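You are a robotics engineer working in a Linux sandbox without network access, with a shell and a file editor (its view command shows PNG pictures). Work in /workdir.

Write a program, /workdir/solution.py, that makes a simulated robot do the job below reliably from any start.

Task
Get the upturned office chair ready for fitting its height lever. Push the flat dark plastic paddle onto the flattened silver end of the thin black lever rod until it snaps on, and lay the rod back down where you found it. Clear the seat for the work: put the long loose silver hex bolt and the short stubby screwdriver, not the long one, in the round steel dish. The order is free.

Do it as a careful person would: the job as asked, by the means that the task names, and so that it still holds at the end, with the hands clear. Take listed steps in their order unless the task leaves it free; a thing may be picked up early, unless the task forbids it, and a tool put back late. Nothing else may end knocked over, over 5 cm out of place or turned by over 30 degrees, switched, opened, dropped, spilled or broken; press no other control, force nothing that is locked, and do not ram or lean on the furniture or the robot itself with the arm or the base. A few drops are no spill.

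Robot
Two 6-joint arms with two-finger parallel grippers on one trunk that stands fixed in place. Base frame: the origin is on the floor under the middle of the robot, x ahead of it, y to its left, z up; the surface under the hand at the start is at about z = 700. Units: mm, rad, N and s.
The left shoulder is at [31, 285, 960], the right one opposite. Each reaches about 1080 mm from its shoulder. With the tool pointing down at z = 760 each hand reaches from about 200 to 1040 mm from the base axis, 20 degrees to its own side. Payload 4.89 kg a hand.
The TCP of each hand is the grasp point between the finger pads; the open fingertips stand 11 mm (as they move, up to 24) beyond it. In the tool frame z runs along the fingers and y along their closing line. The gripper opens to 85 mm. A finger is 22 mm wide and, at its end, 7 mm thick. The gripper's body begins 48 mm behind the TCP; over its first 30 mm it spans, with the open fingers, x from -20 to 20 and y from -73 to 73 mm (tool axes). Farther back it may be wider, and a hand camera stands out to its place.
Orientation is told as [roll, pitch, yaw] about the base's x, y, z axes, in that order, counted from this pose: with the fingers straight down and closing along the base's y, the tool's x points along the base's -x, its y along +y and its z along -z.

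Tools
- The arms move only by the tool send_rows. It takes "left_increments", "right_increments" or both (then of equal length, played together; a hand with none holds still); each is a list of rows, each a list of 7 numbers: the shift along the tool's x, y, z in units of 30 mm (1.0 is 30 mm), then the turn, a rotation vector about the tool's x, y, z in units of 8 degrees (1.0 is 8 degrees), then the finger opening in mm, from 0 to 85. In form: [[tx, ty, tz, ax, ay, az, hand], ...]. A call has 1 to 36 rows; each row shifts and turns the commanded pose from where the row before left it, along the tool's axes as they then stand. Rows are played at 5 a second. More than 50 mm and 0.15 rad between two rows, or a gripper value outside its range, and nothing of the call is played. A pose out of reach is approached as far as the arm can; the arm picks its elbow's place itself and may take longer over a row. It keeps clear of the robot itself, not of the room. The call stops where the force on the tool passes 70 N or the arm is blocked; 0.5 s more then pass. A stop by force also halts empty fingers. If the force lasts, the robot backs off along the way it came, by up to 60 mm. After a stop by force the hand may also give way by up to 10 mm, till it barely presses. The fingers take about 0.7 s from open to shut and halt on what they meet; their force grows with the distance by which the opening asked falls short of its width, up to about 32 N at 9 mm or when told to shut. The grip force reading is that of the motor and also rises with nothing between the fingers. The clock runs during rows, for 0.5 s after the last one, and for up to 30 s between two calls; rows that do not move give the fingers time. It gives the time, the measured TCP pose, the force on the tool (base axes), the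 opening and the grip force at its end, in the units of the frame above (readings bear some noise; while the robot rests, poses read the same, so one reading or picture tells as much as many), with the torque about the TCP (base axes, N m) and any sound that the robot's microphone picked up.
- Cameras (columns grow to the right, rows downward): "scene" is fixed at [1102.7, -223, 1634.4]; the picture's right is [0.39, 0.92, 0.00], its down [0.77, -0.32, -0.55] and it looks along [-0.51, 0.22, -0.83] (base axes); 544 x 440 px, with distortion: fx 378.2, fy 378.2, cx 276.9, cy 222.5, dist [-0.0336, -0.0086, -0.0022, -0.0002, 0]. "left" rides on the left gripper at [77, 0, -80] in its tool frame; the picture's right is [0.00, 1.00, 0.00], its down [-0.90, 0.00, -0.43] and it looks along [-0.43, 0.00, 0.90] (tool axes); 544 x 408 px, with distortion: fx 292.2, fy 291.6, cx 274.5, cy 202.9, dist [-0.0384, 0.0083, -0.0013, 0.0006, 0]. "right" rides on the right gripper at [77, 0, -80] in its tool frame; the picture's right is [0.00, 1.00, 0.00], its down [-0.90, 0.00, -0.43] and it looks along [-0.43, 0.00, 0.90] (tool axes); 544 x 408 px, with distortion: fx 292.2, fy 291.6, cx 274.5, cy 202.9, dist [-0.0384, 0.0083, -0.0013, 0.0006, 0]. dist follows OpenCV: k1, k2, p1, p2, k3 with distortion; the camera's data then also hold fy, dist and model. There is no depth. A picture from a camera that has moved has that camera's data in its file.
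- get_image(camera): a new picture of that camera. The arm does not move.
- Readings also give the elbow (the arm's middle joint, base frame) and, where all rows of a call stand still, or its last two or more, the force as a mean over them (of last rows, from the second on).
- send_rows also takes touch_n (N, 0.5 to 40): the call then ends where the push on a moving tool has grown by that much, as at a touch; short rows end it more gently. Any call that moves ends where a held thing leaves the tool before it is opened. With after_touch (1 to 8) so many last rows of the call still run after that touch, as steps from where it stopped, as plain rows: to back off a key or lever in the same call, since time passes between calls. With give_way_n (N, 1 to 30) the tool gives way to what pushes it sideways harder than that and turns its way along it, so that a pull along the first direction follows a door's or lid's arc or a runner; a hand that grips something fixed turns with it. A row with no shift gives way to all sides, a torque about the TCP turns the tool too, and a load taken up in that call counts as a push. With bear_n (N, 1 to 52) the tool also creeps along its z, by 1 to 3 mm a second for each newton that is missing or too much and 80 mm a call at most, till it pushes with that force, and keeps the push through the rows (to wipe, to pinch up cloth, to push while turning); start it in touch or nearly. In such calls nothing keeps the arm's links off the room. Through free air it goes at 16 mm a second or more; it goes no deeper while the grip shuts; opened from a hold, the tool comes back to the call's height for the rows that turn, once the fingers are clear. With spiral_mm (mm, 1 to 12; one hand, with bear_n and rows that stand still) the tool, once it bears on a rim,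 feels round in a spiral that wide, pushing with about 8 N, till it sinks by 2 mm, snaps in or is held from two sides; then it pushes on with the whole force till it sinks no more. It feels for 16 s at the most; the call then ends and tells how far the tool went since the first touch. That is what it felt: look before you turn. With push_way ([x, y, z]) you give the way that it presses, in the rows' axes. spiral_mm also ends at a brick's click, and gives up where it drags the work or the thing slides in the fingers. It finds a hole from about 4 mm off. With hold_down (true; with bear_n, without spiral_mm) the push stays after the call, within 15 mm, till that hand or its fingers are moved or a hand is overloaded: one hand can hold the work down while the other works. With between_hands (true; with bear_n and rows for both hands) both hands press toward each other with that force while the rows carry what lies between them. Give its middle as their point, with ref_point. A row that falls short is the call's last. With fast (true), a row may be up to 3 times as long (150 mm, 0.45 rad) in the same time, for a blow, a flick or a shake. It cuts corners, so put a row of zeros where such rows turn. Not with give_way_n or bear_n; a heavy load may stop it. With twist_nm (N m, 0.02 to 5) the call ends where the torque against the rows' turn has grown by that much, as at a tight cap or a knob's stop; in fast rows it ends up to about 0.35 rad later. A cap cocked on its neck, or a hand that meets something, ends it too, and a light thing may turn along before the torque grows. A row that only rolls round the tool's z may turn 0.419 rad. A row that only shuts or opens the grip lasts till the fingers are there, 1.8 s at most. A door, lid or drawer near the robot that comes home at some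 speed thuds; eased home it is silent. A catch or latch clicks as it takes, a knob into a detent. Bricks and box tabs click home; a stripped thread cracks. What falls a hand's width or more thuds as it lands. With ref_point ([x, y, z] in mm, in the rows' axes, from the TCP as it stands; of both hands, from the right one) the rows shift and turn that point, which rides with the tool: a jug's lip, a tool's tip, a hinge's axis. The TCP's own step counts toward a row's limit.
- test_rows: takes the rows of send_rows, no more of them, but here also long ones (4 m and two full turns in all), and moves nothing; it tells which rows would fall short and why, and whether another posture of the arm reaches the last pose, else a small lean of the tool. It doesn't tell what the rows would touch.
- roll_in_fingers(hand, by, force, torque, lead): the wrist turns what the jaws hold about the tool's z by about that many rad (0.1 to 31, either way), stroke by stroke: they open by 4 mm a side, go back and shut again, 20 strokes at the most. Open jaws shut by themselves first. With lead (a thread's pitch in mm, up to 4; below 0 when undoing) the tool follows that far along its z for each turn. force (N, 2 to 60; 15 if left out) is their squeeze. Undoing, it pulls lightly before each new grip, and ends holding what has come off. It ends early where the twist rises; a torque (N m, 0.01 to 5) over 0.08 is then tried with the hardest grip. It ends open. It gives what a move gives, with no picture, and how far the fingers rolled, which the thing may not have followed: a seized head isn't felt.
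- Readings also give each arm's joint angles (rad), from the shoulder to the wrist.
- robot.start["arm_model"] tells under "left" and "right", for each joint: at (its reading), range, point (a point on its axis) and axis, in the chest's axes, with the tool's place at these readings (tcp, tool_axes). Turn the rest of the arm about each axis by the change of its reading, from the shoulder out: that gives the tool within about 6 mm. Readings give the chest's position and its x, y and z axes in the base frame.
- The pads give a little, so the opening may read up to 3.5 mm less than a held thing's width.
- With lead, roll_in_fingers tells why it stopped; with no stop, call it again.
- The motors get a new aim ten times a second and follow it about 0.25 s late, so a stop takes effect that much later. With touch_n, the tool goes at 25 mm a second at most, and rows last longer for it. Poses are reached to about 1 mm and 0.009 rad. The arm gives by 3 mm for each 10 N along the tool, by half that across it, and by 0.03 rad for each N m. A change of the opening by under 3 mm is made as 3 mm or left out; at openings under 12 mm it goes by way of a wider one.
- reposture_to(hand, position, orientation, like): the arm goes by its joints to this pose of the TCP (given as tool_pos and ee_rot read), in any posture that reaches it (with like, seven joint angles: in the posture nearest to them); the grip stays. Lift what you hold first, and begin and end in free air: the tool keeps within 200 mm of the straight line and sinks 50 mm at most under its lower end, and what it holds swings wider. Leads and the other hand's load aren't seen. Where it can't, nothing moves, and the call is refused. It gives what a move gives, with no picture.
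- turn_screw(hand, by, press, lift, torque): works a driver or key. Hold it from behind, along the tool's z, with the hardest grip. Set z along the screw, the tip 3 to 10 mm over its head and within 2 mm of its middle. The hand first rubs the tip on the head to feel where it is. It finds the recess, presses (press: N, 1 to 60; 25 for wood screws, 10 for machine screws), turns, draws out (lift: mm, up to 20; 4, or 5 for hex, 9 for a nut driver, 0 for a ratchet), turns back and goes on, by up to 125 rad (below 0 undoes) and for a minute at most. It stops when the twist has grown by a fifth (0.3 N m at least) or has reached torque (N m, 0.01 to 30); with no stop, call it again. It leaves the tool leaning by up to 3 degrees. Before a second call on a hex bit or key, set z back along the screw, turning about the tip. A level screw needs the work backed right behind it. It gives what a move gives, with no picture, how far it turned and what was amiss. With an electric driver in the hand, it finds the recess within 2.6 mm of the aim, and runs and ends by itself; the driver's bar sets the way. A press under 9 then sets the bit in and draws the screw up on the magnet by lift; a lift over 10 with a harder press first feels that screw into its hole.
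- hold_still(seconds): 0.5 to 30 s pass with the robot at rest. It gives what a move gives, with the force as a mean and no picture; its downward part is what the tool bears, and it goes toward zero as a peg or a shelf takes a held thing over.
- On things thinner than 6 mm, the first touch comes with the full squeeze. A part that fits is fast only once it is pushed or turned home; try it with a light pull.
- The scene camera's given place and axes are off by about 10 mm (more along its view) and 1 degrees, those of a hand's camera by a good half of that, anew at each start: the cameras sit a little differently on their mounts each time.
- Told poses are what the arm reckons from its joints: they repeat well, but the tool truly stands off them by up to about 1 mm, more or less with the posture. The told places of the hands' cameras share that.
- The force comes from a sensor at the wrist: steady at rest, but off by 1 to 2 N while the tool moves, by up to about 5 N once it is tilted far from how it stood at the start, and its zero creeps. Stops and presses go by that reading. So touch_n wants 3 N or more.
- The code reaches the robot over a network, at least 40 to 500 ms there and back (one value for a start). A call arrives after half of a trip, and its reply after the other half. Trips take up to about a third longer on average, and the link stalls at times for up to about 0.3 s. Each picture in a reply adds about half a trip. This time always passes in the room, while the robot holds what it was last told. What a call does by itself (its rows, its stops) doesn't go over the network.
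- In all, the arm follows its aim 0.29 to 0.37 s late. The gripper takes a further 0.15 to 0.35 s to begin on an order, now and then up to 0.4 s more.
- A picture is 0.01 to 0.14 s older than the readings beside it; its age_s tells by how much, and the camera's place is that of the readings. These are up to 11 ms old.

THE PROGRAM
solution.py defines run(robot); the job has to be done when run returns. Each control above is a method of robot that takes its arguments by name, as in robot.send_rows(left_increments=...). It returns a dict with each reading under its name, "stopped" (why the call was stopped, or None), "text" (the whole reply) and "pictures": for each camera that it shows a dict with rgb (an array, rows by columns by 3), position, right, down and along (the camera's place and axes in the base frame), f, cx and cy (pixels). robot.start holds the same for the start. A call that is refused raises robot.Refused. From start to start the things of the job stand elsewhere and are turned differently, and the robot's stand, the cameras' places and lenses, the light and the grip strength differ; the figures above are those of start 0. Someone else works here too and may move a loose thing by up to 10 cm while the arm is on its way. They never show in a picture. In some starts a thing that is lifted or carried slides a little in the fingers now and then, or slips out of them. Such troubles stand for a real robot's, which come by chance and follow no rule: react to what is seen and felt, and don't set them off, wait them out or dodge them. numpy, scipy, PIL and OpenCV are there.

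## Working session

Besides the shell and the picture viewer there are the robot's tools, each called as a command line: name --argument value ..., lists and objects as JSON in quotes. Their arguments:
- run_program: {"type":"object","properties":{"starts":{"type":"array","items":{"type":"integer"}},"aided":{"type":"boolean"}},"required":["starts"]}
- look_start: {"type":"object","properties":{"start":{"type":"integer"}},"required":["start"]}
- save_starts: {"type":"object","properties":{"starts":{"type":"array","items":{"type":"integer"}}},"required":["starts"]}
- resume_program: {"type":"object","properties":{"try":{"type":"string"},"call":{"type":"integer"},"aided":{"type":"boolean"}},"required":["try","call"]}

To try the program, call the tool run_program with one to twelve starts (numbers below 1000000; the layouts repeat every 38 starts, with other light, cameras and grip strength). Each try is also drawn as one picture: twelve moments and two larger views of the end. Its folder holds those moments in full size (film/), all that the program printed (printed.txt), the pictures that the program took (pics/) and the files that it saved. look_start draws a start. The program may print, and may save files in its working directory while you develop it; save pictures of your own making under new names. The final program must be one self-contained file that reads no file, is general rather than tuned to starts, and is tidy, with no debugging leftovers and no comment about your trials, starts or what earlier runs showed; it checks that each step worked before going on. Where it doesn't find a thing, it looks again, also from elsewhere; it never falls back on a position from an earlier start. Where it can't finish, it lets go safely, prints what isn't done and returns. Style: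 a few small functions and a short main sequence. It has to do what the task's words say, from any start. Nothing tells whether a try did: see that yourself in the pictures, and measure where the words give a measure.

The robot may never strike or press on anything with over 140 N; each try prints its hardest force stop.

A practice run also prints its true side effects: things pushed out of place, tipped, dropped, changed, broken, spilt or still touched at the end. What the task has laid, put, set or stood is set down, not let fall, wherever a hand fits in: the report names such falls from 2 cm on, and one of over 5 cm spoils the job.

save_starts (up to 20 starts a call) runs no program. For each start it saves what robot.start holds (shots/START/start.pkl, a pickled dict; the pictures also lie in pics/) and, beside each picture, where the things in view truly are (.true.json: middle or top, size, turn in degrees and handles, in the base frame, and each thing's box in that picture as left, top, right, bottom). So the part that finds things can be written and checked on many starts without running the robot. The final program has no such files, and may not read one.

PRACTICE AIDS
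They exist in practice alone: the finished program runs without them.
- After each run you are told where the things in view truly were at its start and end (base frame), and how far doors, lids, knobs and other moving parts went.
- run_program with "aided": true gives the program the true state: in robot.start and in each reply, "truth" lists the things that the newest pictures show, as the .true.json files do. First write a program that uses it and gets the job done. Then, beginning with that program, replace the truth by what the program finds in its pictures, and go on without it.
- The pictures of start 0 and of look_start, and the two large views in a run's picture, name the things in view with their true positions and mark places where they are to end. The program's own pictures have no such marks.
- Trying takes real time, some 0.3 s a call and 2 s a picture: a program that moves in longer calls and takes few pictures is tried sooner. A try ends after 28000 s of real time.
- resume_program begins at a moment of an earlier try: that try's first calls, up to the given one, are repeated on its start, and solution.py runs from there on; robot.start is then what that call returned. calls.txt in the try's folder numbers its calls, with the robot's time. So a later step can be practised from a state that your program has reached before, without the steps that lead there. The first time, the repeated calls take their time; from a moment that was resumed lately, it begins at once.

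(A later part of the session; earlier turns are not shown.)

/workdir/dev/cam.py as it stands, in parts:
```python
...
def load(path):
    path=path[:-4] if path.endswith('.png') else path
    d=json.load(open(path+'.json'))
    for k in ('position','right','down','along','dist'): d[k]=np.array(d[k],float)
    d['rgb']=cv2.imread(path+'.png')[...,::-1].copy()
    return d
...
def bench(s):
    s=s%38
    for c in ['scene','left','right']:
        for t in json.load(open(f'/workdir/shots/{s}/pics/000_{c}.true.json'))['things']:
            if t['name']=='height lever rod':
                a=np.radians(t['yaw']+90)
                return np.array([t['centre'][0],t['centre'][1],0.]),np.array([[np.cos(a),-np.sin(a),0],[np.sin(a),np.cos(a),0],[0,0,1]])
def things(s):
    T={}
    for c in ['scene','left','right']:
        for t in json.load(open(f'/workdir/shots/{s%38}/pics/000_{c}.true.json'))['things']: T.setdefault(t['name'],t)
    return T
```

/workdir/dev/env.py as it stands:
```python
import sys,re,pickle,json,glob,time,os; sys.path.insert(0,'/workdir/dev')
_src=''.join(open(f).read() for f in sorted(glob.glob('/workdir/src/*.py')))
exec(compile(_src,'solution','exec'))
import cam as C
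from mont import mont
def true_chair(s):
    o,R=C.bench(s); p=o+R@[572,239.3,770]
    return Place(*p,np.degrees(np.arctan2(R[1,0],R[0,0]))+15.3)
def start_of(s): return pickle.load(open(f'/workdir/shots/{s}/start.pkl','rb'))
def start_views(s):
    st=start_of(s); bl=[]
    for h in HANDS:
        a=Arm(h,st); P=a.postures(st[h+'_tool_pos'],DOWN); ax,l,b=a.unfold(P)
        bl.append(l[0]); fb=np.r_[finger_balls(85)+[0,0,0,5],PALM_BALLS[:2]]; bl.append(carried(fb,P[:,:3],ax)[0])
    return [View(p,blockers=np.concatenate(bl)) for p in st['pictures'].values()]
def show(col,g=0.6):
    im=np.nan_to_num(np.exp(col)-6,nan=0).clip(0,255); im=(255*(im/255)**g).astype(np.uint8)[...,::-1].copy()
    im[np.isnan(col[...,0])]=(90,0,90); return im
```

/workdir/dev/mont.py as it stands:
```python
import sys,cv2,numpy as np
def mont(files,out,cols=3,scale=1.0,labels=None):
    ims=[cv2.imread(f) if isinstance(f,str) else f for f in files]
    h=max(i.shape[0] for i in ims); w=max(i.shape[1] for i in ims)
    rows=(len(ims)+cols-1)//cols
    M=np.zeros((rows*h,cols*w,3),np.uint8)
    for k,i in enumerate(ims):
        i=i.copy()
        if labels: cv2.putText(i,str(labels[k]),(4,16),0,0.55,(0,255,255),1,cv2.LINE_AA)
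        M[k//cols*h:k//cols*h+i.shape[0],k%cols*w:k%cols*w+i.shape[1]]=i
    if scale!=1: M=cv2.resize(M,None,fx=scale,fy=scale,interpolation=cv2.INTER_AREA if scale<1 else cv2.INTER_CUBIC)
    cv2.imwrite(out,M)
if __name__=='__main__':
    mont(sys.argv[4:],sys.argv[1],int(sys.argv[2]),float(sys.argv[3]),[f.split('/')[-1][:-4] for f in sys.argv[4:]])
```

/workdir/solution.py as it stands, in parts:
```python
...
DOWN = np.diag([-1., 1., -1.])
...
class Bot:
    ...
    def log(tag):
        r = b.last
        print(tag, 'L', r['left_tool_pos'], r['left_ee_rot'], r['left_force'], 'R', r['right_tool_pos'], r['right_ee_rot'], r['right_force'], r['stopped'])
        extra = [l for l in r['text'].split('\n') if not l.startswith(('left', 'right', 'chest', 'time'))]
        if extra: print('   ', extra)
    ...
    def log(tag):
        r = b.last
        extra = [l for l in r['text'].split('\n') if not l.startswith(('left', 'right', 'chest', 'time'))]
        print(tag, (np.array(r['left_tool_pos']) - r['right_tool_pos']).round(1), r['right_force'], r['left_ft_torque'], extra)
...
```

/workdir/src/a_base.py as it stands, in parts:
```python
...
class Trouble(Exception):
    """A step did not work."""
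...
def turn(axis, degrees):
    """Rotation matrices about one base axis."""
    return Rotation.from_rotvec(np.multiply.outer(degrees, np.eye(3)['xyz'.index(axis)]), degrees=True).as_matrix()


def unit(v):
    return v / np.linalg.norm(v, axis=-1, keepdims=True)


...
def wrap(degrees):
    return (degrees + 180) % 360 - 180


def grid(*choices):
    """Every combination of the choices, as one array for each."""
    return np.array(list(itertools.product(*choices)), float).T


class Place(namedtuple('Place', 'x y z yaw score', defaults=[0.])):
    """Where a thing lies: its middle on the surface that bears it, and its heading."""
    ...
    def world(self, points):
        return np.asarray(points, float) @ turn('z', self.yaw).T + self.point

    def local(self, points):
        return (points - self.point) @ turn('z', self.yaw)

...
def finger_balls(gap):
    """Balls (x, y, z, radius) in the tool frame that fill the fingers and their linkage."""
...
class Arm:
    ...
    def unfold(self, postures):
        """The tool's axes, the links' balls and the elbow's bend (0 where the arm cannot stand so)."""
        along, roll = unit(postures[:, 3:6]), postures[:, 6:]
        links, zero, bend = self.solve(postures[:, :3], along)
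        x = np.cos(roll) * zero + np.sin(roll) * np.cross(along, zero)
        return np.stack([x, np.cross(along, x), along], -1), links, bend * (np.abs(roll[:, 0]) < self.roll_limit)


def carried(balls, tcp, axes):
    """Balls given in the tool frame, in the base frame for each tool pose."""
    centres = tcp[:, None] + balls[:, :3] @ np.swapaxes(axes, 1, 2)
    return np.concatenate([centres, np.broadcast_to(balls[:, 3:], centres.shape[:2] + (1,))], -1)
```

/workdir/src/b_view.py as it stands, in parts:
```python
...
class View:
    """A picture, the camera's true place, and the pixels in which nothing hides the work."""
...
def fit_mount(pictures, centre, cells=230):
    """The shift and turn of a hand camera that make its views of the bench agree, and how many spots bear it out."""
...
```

View /workdir/v/a.png

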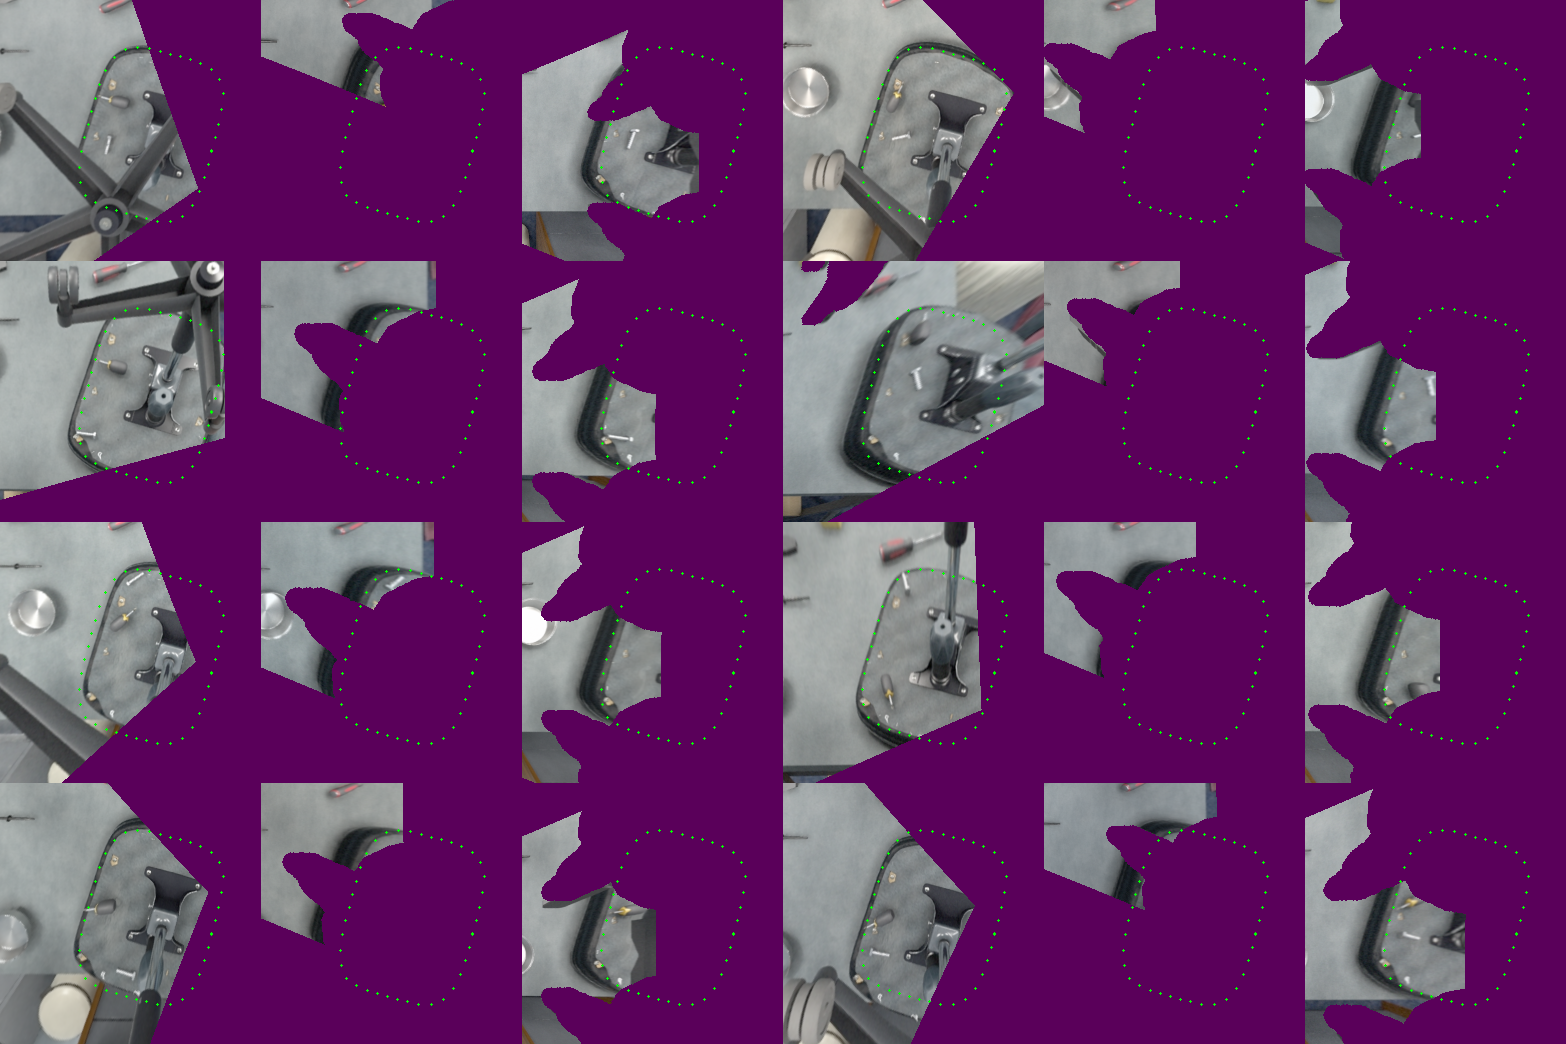

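```bash
cd /workdir; cat > src/d_room.py <<'E'


# ---------------------------------------------------------------- the room's obstacles

def row_of_balls(first, last, height, radius, across=0.):
    count = int((last - first) / radius / 1.3) + 2
    return [(x, across, height, radius) for x in np.linspace(first, last, count)]


SHAPES = {name: np.array(balls, float) for name, balls in {
    'bolt': row_of_balls(-23, 23, 8.5, 7.5),
    'stubby': row_of_balls(-33, -3, 16, 15) + row_of_balls(12, 43, 16, 5),
    'rod': row_of_balls(-130, 132, 8, 6) + [(55, 0, 10, 9.5)],
    'paddle': [ball for across in (-16, 0, 16) for ball in row_of_balls(-32, 32 - abs(across), 7, 6.5, across)],
}.items()}


def placed(balls, place):
    return np.c_[place.world(balls[:, :3]), balls[:, 3]]


def corner(a, b):
    """The distance from a solid, given how far a point is outside it in two square directions."""
    return np.hypot(np.maximum(a, 0), np.maximum(b, 0)) + np.minimum(np.maximum(a, b), 0)


def off_seat(chair, points):
    """How far outside the seat's outline points are, seen from above."""
    u, v = np.moveaxis(np.abs(chair.local(points)[..., :2] - SEAT_MIDDLE), -1, 0)
    return corner(u - 105, v - 162) - 100


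def off_mechanism(chair, points):
    """The distance from the tilt mechanism, its knob and the gas lift."""
    u, v, z = np.moveaxis(chair.local(points), -1, 0)
    return np.minimum.reduce([
        corner(corner(np.abs(u) - 88, np.abs(np.abs(v) - 100) - 14), z - 7),
        corner(corner(np.abs(u) - 56, np.abs(v) - 100), z - 14),
        corner(corner(np.abs(u) - 48, np.abs(v + 8) - 66), z - 46),
        corner(np.hypot(u, v - 85) - 33, z - 130),
        np.hypot(u, v) - np.where(z < 190, 17, 28)])


def off_chair(chair, points):
    """The distance from the chair. Its five legs can swing round, so they count as a solid cone."""
    radius, z = np.hypot(points[..., 0] - chair.x, points[..., 1] - chair.y), points[..., 2] - chair.z
    legs = corner(radius - 325, np.maximum(0.97 * (340 + 0.245 * np.minimum(radius, 300) - z), z - 505))
    return np.minimum.reduce([corner(off_seat(chair, points), z), off_mechanism(chair, points), legs])


def off_dish(dish, points):
    """The distance from the dish's flaring wall."""
    radius, z = np.hypot(points[..., 0] - dish.x, points[..., 1] - dish.y), points[..., 2] - dish.z
    share = np.clip(((radius - 60) * 12 + z * 40) / (12 ** 2 + 40 ** 2), 0, 1)
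    return np.hypot(radius - 60 - 12 * share, z - 40 * share) - 3


def off_trunk(points):
    return corner(points[..., 0] - 160, points[..., 2] - 810)


def between(balls, others):
    """For each row of balls, the least gap to the other balls."""
    a, b = balls[..., :3], others[..., :3]
    squares = dot(a, a)[..., None] - 2 * a @ np.swapaxes(b, -1, -2) + dot(b, b)[..., None, :]
    return (np.sqrt(np.maximum(squares, 0)) - balls[..., 3:] - others[..., None, :, 3]).min((-1, -2))


class Room:
    """Where the chair and the loose things were last seen."""

    def __init__(self):
        self.chair, self.things = None, {}

    def clearance(self, balls, floor=BENCH, ignore=()):
        """For each row of balls, the least gap to anything known."""
        points = balls[..., :3]
        distances = [points[..., 2] - floor, off_trunk(points)]
        if self.chair:
            distances.append(off_chair(self.chair, points))
        if 'dish' in self.things:
            distances.append(off_dish(self.things['dish'], points))
        gaps = [(np.minimum.reduce(distances) - balls[..., 3]).min(-1)]
        gaps += [between(balls, placed(SHAPES[name], place)) for name, place in self.things.items()
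                 if name in SHAPES and name not in ignore]
        return np.minimum.reduce(gaps)

    def screens(self):
        """Balls that fill the upright parts of the chair, which hide what lies behind them."""
        if not self.chair:
            return np.zeros((0, 4))
        balls = [(0, 0, z, 20 if z < 200 else 30) for z in range(50, 420, 20)]
        balls += [(0, 85, z, 33) for z in range(20, 110, 20)]
        balls += [(u, v, 20, 30) for u in (-18, 18) for v in range(-66, 50, 22)]
        return placed(np.array(balls, float), self.chair)
E
cat > src/e_body.py <<'E'


# ---------------------------------------------------------------- moving the hands

CAMERA = np.array([77., 0., -80.])      # in the tool frame
CLUTTER = BENCH + 35                    # small things on the bench stay below this height


def other(hand):
    return HANDS[hand == 'left']


def tool_axes(yaw, lean=0.):
    """Fingers down, then leaning away from the camera's side; at no yaw the camera is toward the robot."""
    return turn('z', yaw) @ turn('y', -np.asarray(lean, float)) @ DOWN


def effort(a, b):
    """How many rows of a move lie between postures."""
    change = np.abs(b - a)
    return np.maximum(np.linalg.norm(change[..., :3], axis=-1) / 32,
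                      (np.linalg.norm(change[..., 3:6], axis=-1) * 1.2 + change[..., 6]) / 0.12)


def spread_along(corners, density=1.):
    """Postures at even steps along straight lines, without the first."""
    return np.concatenate([np.linspace(a, b, int(effort(a, b) * density) + 2)[1:]
                           for a, b in zip(corners, corners[1:])])


class Body:
    """The robot, with what it holds and what it knows of the room."""

    def __init__(self, robot):
        self.robot, self.now, self.room = robot, robot.start, Room()
        self.arms = {hand: Arm(hand, robot.start) for hand in HANDS}
        self.aim = {hand: self.pose(hand) for hand in HANDS}
        self.opening = {hand: 85. for hand in HANDS}
        self.load = {hand: np.zeros((0, 4)) for hand in HANDS}      # balls in the tool frame
        self.mount = {hand: np.zeros(6) for hand in HANDS}
        self.random = np.random.default_rng(0)

    def pose(self, hand):
        axes = Rotation.from_euler('xyz', self.now[hand + '_ee_rot']).as_matrix() @ DOWN
        return np.array(self.now[hand + '_tool_pos'], float), axes

    def posture(self, hand):
        return self.arms[hand].postures(*self.pose(hand))[0]

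    def gap(self, hand):
        return self.now[hand + '_finger_gap']

    def balls(self, hand, postures, gap=None, load=None):
        """The links' balls, the balls of the hand with its load, and the elbow's bend."""
        axes, links, bend = self.arms[hand].unfold(postures)
        fingers = finger_balls(self.gap(hand) if gap is None else gap)
        own = np.concatenate([fingers, PALM_BALLS, self.load[hand] if load is None else load])
        return links, carried(own, postures[:, :3], axes), bend

    def clearance(self, hand, postures, gap=None, load=None, alone=False, **room):
        """How much room the arm has in each posture; below zero where it would touch or cannot reach."""
        links, own, bend = self.balls(hand, postures, gap, load)
        gaps = [self.room.clearance(links[:, 6:]) - 12, self.room.clearance(own, **room),
                between(own, links[:, :15]) - 10, np.where(bend > 0.3, 1000., -1000.)]
        if not alone:
            neighbour = np.concatenate(self.balls(other(hand), self.posture(other(hand))[None])[:2], 1)[0]
            gaps.append(between(np.concatenate([links, own], 1), neighbour) - 15)
        return np.minimum.reduce(gaps)

    def call(self, tool, **arguments):
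        self.now = getattr(self.robot, tool)(**arguments)
        for hand in HANDS:
            if np.linalg.norm(self.aim[hand][0] - self.pose(hand)[0]) > 2.5:
                self.aim[hand] = self.pose(hand)
        return self.now

    def play(self, hand, tcps, axes, **options):
        """Send the tool through these poses; tell why it stopped, if it did."""
        for first in range(0, len(tcps), 36):
            rows = []
            for tcp, frame in zip(tcps[first:first + 36], axes[first:first + 36]):
                before, stance = self.aim[hand]
                spin = Rotation.from_matrix(stance.T @ frame).as_rotvec(degrees=True)
                rows.append(np.r_[(tcp - before) @ stance / 30, spin / 8, self.opening[hand]].tolist())
                self.aim[hand] = tcp, frame
            if self.call('send_rows', **{hand + '_increments': rows}, **options)['stopped']:
                self.aim[hand] = self.pose(hand)
                return self.now['stopped']
        return None

    def slide(self, hand, tcp, axes=None, step=15., **options):
        """Move the tool in a straight line; tell why it stopped, if it did."""
        before, stance = self.aim[hand]
        spin = Rotation.from_matrix(stance.T @ (stance if axes is None else axes)).as_rotvec()
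        count = int(max(np.linalg.norm(tcp - before) / step, np.linalg.norm(spin) / 0.1)) + 1
        shares = np.arange(1, count + 1)[:, None] / count
        frames = stance @ Rotation.from_rotvec(shares * spin).as_matrix()
        return self.play(hand, before + shares * (tcp - before), frames, **options)

    def set_fingers(self, hand, opening):
        self.opening[hand] = float(opening)
        self.play(hand, *([part] * 3 for part in self.aim[hand]))

    def route(self, hand, goal, floor=CLUTTER):
        """The corners of a clear way to a posture, or None."""
        start = self.posture(hand)
        needed = min(12, *self.clearance(hand, np.array([start, goal]), floor=floor) - 2)

        def is_clear(corners):
            return all(self.clearance(hand, spread_along(corners, density), floor=floor).min() >= max(needed, -30)
                       for density in (0.25, 1.5))

        if is_clear([start, goal]):
            return [start, goal]
        shares = np.sort(self.random.uniform(-0.3, 1.3, (500, 2, 1)), 1).clip(0, 1)
        size = self.random.uniform(0.1, 1, (500, 1, 1))
        aside = self.random.uniform([-260, -200, -60, -.5, -.5, 0, -.6], [60, 200, 200, .5, .5, 0, .6], (500, 1, 7))
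        vias = start + shares * (goal - start) + size * aside
        vias[:, :, 2] += self.random.uniform(-1, 1, (500, 2)) * np.abs(goal[2] - start[2]) / 3
        vias = vias[self.clearance(hand, vias.reshape(-1, 7), floor=floor).reshape(-1, 2).min(1) > needed]
        lengths = effort(start, vias[:, 0]) + effort(vias[:, 0], vias[:, 1]) + effort(vias[:, 1], goal)
        ways = ([start, *pair, goal] for pair in vias[np.argsort(lengths)[:120]])
        return next(filter(is_clear, ways), None)

    def go(self, hand, goal, floor=CLUTTER):
        """Take the hand to a posture by a clear way."""
        corners = self.route(hand, goal, floor)
        if corners is None:
            raise Trouble(f'no clear way for the {hand} hand')
        path = spread_along(corners, 1.6 if len(self.load[hand]) else 1)
        stopped = self.play(hand, path[:, :3], self.arms[hand].unfold(path)[0])
        if stopped or np.linalg.norm(self.pose(hand)[0] - goal[:3]) > 8:
            raise Trouble(f'the {hand} hand did not arrive: {stopped}')

    def park(self, hand):
        """Draw the hand back to its own side, high above the bench."""
        arm = self.arms[hand]
        self.go(hand, arm.postures(arm.base + [330, -20 * arm.side, 60], DOWN)[0])

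    def look(self, camera):
        """A new picture, with the robot's own parts and the chair's uprights masked out."""
        picture = self.robot.get_image(camera=camera)['pictures'][camera]
        blockers = [self.room.screens()]
        for hand in HANDS:
            links, own, _ = self.balls(hand, self.posture(hand)[None])
            blockers += [links[0], own[0] + [0, 0, 0, 2]]
        return View(picture, self.mount.get(camera, np.zeros(6)), np.concatenate(blockers))

    def viewpoints(self, hand, target, distance, slant=0., bearing=None):
        """Postures that show the target from about this distance, slant and bearing, with their costs."""
        yaws, slants, ranges = grid(range(-180, 180, 15), range(-60, 61, 10), (distance, 0.8 * distance))
        axes = tool_axes(yaws, slants - 18)
        sight = tool_axes(yaws, slants)[:, :, 2]
        postures = self.arms[hand].postures(target - ranges[:, None] * sight - axes @ CAMERA, axes)
        costs = np.abs(np.abs(slants) - slant) + 0.2 * (distance - ranges) + 0.4 * effort(self.posture(hand), postures)
        if bearing is not None:
            costs += 0.5 * np.abs(wrap(yaws - bearing))
        clear = self.clearance(hand, postures, floor=CLUTTER, alone=True) > 15
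        if self.room.chair:
            rays = target - np.linspace(30, distance, 12)[:, None, None] * sight
            costs += 40 * (off_mechanism(self.room.chair, rays).min(0) < 15)
        return postures[clear], costs[clear]

    def look_at(self, target, distance, hands=HANDS, **wishes):
        """Take a picture of a spot with the hand that gets the best view of it; None if neither can."""
        options = [(cost, hand, posture) for hand in hands
                   for posture, cost in zip(*self.viewpoints(hand, np.asarray(target, float), distance, **wishes))]
        for _, hand, posture in sorted(options, key=lambda option: option[0])[:6]:
            if self.reach(hand, posture):
                return self.look(hand)
        return None

    def reach(self, hand, goal):
        """Go to a posture, parking the other hand first if it is in the way; False if no way leads there."""
        for _ in range(2):
            if self.clearance(hand, goal[None])[0] > 0 and self.route(hand, goal):
                self.go(hand, goal)
                return True
            if len(self.load[other(hand)]):
                break
            self.park(other(hand))
        return False
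E
cat > dev/t.py <<'E'
exec(open('dev/env.py').read())
class Fake: start=start_of(3)
b=Body(Fake)
def gapof(L,R):
    l=np.concatenate(b.balls('left',b.arms['left'].postures(*L),8)[:2],1); r=np.concatenate(b.balls('right',b.arms['right'].postures(*R),46)[:2],1)
    return between(l,r[0])
L=([686.4,-23,746.6],tool_axes(180))
print(gapof(L,([510,-24.7,739.6],DOWN)),gapof(L,([597,-24,741.6],tool_axes(0,20))),gapof(L,([562,-24,741.6],tool_axes(0,20))))
E
python3 dev/t.py
cat > dev/collect.py <<'E'

def run(robot):
    import pickle, time
    T = {t['name']: t for t in robot.start['truth']}
    b = Body(robot); log = []
    def keep(tag, v):
        if v is None: print('no view', tag); return
        log.append((tag, v.picture, v.blockers)); return v
    for hand in HANDS:
        arm = b.arms[hand]
        b.go(hand, arm.postures([430, -230 * arm.side, 1150], tool_axes(10 * arm.side, 35))[0])
    for hand in HANDS: keep('chair ' + hand, b.look(hand))
    keep('chair scene', b.look('scene'))
    rod = T['height lever rod']; a = rod['yaw'] + 90
    b.room.chair = chair = Place(*Place(*rod['centre'][:2], SEAT, a).world([572, 239.3, 0]), a + 15.3)
    for hand in HANDS:
        b.park(other(hand))
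        way = unit((b.arms[hand].base - chair.point) * [1, 1, 0]); spot = chair.point * [1, 1, 0] + 500 * way + BENCH * UP
        ahead = np.degrees(np.arctan2(-way[1], -way[0]))
        vs = [keep('cal ' + hand, b.look_at(spot, d, [hand], slant=s, bearing=ahead + y)) for d, s, y in ((420, 10, 0), (260, 20, -60), (260, 20, 60), (230, 40, 0))]
        b.mount[hand], n = fit_mount([v.picture for v in vs if v], spot); print(hand, b.mount[hand].round(3), n)
    for u, v in ((-110, 110), (-100, -130)):
        keep('seat', b.look_at(chair.world([u, v, 0]), 290))
    r = robot.get_image(camera='scene'); T.update({t['name']: t for t in r['truth']})
    for n in ('hex bolt', 'stubby screwdriver', 'steel parts dish', 'lever paddle', 'height lever rod'):
        if n not in T: continue
        c = np.array(T[n]['centre'])
        for slant in (0, 30): keep('near ' + n, b.look_at(c, 260 if n in ('steel parts dish', 'height lever rod') else 190, slant=slant))
    pickle.dump((log, b.mount), open('views.pkl', 'wb'))
E
cat src/*.py dev/collect.py > solution.py
```

```text
[4.11581167] [2.14712203] [30.94080319]
```

run_program --starts '[4,9]' --aided true

```text
start 4: the program crashed; ended at 75 s after 42 calls; force stops 0; side effects: none; picture: runs/010_start4/film.png
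truly, at the start (base frame, mm): height lever rod middle [536.0, -74.0, 708.0], turned -90.0 degrees; hex bolt middle [946.0, 194.0, 779.0], turned 105.0 degrees; steel parts dish middle [527.0, 179.0, 721.0], turned 2.0 degrees; stubby screwdriver middle [964.0, 61.0, 786.0], turned -165.0 degrees; sponge middle [745.0, -360.0, 716.0]; castor middle [843.0, 240.0, 1229.0], turned -90.0 degrees; third castor wheel middle [843.0, 237.0, 1245.0], turned to -0.0 degrees (shut 0.0, open 360.0); lever paddle middle [591.0, -250.0, 707.0], turned -90.0 degrees; near left plate screw middle [1007.0, 246.0, 767.0], turned -75.0 degrees; cross-head screwdriver middle [1003.0, -244.0, 711.0], turned -22.0 degrees; worn castor middle [941.0, -74.0, 1229.0], turned -90.0 degrees; worn castor wheel middle [941.0, -77.0, 1245.0], turned to -0.0 degrees (shut 0.0, open 360.0); tilt tension knob middle [1085.0, 247.0, 864.0], turned to 720.0 degrees (shut 0.0, open 2160.0); gas lift socket middle [1100.0, 193.0, 849.0], turned to -0.0 degrees (shut 0.0, open 12.0); lever keeper screw middle [1066.0, 136.0, 792.0], turned to 0.0 degrees (shut 0.0, open 1080.0); gas lift column middle [1108.0, 165.0, 1090.0], slid to 69.2 (shut 0.0, open 100.0)
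truly, at the end (base frame, mm): height lever rod middle [536.0, -74.0, 708.0], turned -90.0 degrees; hex bolt middle [943.0, 273.0, 779.0], turned 96.0 degrees; steel parts dish middle [527.0, 179.0, 721.0], turned 2.0 degrees; stubby screwdriver middle [964.0, 61.0, 786.0], turned -165.0 degrees; tool drawer middle [617.0, 114.0, 591.0], slid to 0.0 (shut 0.0, open 330.0)
truly, parts that move: third castor wheel turns from 0 (shut) to 360 (open) degrees: -0 at the start, -0 to -0 on the way, -0 at the end; worn castor wheel turns from 0 (shut) to 360 (open) degrees: -0 at the start, -0 to -0 on the way, -0 at the end; tilt tension knob turns from 0 (shut) to 2160 (open) degrees: 720 at the start, 720 to 720 on the way, 720 at the end; gas lift socket turns from 0 (shut) to 12 (open) degrees: -0 at the start, -0 to -0 on the way, -0 at the end; lever keeper screw turns from 0 (shut) to 1080 (open) degrees: 0 at the start, 0 to 0 on the way, 0 at the end; gas lift column slides from 0 (shut) to 100 (open) mm: 69.2 at the start, 69.2 to 69.4 on the way, 69.4 at the end; tool drawer slides from 0 (shut) to 330 (open) mm: 0 at the start, 0 to 0 on the way, 0 at the end; keeper tab washer turns from 0 (shut) to 180 (open) degrees: -0 at the start, -0 to -0 on the way, -0 at the end
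left [-9.010e-01  5.108e+00 -4.344e+00  1.000e-03 -2.000e-03  1.000e-03] 468
right [-5.920e-01 -4.507e+00  1.431e+01  2.000e-03  2.000e-03 -5.000e-03] 706
Traceback (most recent call last):
  File "solution.py", line 619, in run
    for slant in (0, 30): keep('near ' + n, b.look_at(c, 260 if n in ('steel parts dish', 'height lever rod') else 190, slant=slant))
                                            ~~~~~~~~~^^^^^^^^^^^^^^^^^^^^^^^^^^^^^^^^^^^^^^^^^^^^^^^^^^^^^^^^^^^^^^^^^^^^^^^^^^^^^^^
  File "solution.py", line 578, in look_at
    if self.reach(hand, posture):
       ~~~~~~~~~~^^^^^^^^^^^^^^^
  File "solution.py", line 586, in reach
    self.go(hand, goal)
    ~~~~~~~^^^^^^^^^^^^
  File "solution.py", line 540, in go
    stopped = self.play(hand, path[:, :3], self.arms[hand].unfold(path)[0])
  File "solution.py", line 495, in play
    if self.call('send_rows', **{hand + '_increments': rows}, **options)['stopped']:
       ~~~~~~~~~^^^^^^^^^^^^^^^^^^^^^^^^^^^^^^^^^^^^^^^^^^^^^^^^^^^^^^^^
  File "solution.py", line 480, in call
    self.now = getattr(self.robot, tool)(**arguments)
               ~~~~~~~~~~~~~~~~~~~~~~~~~^^^^^^^^^^^^^
Refused: row 11 steps farther than a row can; nothing moved

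start 9: the program crashed; ended at 40 s after 24 calls; force stops 0; side effects: none; picture: runs/010_start9/film.png
truly, at the start (base frame, mm): height lever rod middle [397.0, -7.0, 708.0], turned -135.0 degrees; hex bolt middle [868.0, -54.0, 779.0], turned -148.0 degrees; steel parts dish middle [792.0, 215.0, 721.0], turned -153.0 degrees; stubby screwdriver middle [968.0, -424.0, 786.0], turned -23.0 degrees; worn castor middle [684.0, -293.0, 1229.0], turned -135.0 degrees; worn castor wheel middle [682.0, -296.0, 1245.0], turned to -0.0 degrees (shut 0.0, open 360.0); cross-head screwdriver middle [608.0, -457.0, 711.0], turned -67.0 degrees; near right plate screw middle [858.0, -288.0, 767.0], turned -119.0 degrees; castor middle [836.0, -1.0, 1229.0], turned -135.0 degrees; third castor wheel middle [834.0, -4.0, 1245.0], turned to -0.0 degrees (shut 0.0, open 360.0); gas lift column middle [971.0, -242.0, 1090.0], slid to 69.2 (shut 0.0, open 100.0); five-star base middle [971.0, -242.0, 1168.0], turned to -0.0 degrees (shut 0.0, open 360.0); lever keeper screw middle [921.0, -233.0, 792.0], turned to 0.0 degrees (shut 0.0, open 1080.0); keeper tab washer middle [925.0, -233.0, 789.0], turned to -0.0 degrees (shut 0.0, open 180.0); sponge middle [343.0, -357.0, 716.0]; castor middle [915.0, -528.0, 1229.0], turned -135.0 degrees
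truly, at the end (base frame, mm): height lever rod middle [397.0, -7.0, 708.0], turned -135.0 degrees; hex bolt middle [868.0, -54.0, 779.0], turned -148.0 degrees; steel parts dish middle [792.0, 215.0, 721.0], turned -153.0 degrees; stubby screwdriver middle [968.0, -424.0, 786.0], turned -23.0 degrees; sponge middle [343.0, -357.0, 716.0]; cross-head screwdriver middle [608.0, -457.0, 711.0], turned -67.0 degrees; lever paddle middle [312.0, -171.0, 707.0], turned -135.0 degrees; hammer middle [403.0, -594.0, 716.0], turned -94.0 degrees; spare castor middle [241.0, -642.0, 724.0], turned -105.0 degrees; spare castor wheel middle [224.0, -641.0, 724.0], turned to -0.0 degrees (shut 0.0, open 360.0); spray bottle middle [120.0, -629.0, 835.0], turned -35.0 degrees; near right plate screw middle [858.0, -288.0, 767.0], turned -119.0 degrees; spray bottle trigger middle [90.0, -608.0, 925.0], turned to -0.0 degrees (shut 0.0, open 20.0)
truly, parts that move: worn castor wheel turns from 0 (shut) to 360 (open) degrees: -0 at the start, -0 to -0 on the way, -0 at the end; third castor wheel turns from 0 (shut) to 360 (open) degrees: -0 at the start, -0 to -0 on the way, -0 at the end; gas lift column slides from 0 (shut) to 100 (open) mm: 69.2 at the start, 69.2 to 69.2 on the way, 69.2 at the end; five-star base turns from 0 (shut) to 360 (open) degrees: -0 at the start, -0 to -0 on the way, -0 at the end; lever keeper screw turns from 0 (shut) to 1080 (open) degrees: 0 at the start, 0 to 0 on the way, 0 at the end; keeper tab washer turns from 0 (shut) to 180 (open) degrees: -0 at the start, -0 to -0 on the way, -0 at the end; first castor wheel turns from 0 (shut) to 360 (open) degrees: -0 at the start, -0 to -0 on the way, -0 at the end; gas lift socket turns from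 0 (shut) to 12 (open) degrees: -0 at the start, -0 to -0 on the way, -0 at the end
left [ 7.300e-01  3.681e+00  3.820e-01  4.000e-03 -1.000e-03 -0.000e+00] 693
right [-1.348e+00  2.400e-02  7.633e+00 -3.000e-03 -1.300e-02  2.000e-03] 507
Traceback (most recent call last):
  File "solution.py", line 614, in run
    keep('seat', b.look_at(chair.world([u, v, 0]), 290))
                 ~~~~~~~~~^^^^^^^^^^^^^^^^^^^^^^^^^^^^^
  File "solution.py", line 578, in look_at
    if self.reach(hand, posture):
       ~~~~~~~~~~^^^^^^^^^^^^^^^
  File "solution.py", line 586, in reach
    self.go(hand, goal)
    ~~~~~~~^^^^^^^^^^^^
  File "solution.py", line 540, in go
    stopped = self.play(hand, path[:, :3], self.arms[hand].unfold(path)[0])
  File "solution.py", line 495, in play
    if self.call('send_rows', **{hand + '_increments': rows}, **options)['stopped']:
       ~~~~~~~~~^^^^^^^^^^^^^^^^^^^^^^^^^^^^^^^^^^^^^^^^^^^^^^^^^^^^^^^^
  File "solution.py", line 480, in call
    self.now = getattr(self.robot, tool)(**arguments)
               ~~~~~~~~~~~~~~~~~~~~~~~~~^^^^^^^^^^^^^
Refused: row 1 steps farther than a row can; nothing moved
```

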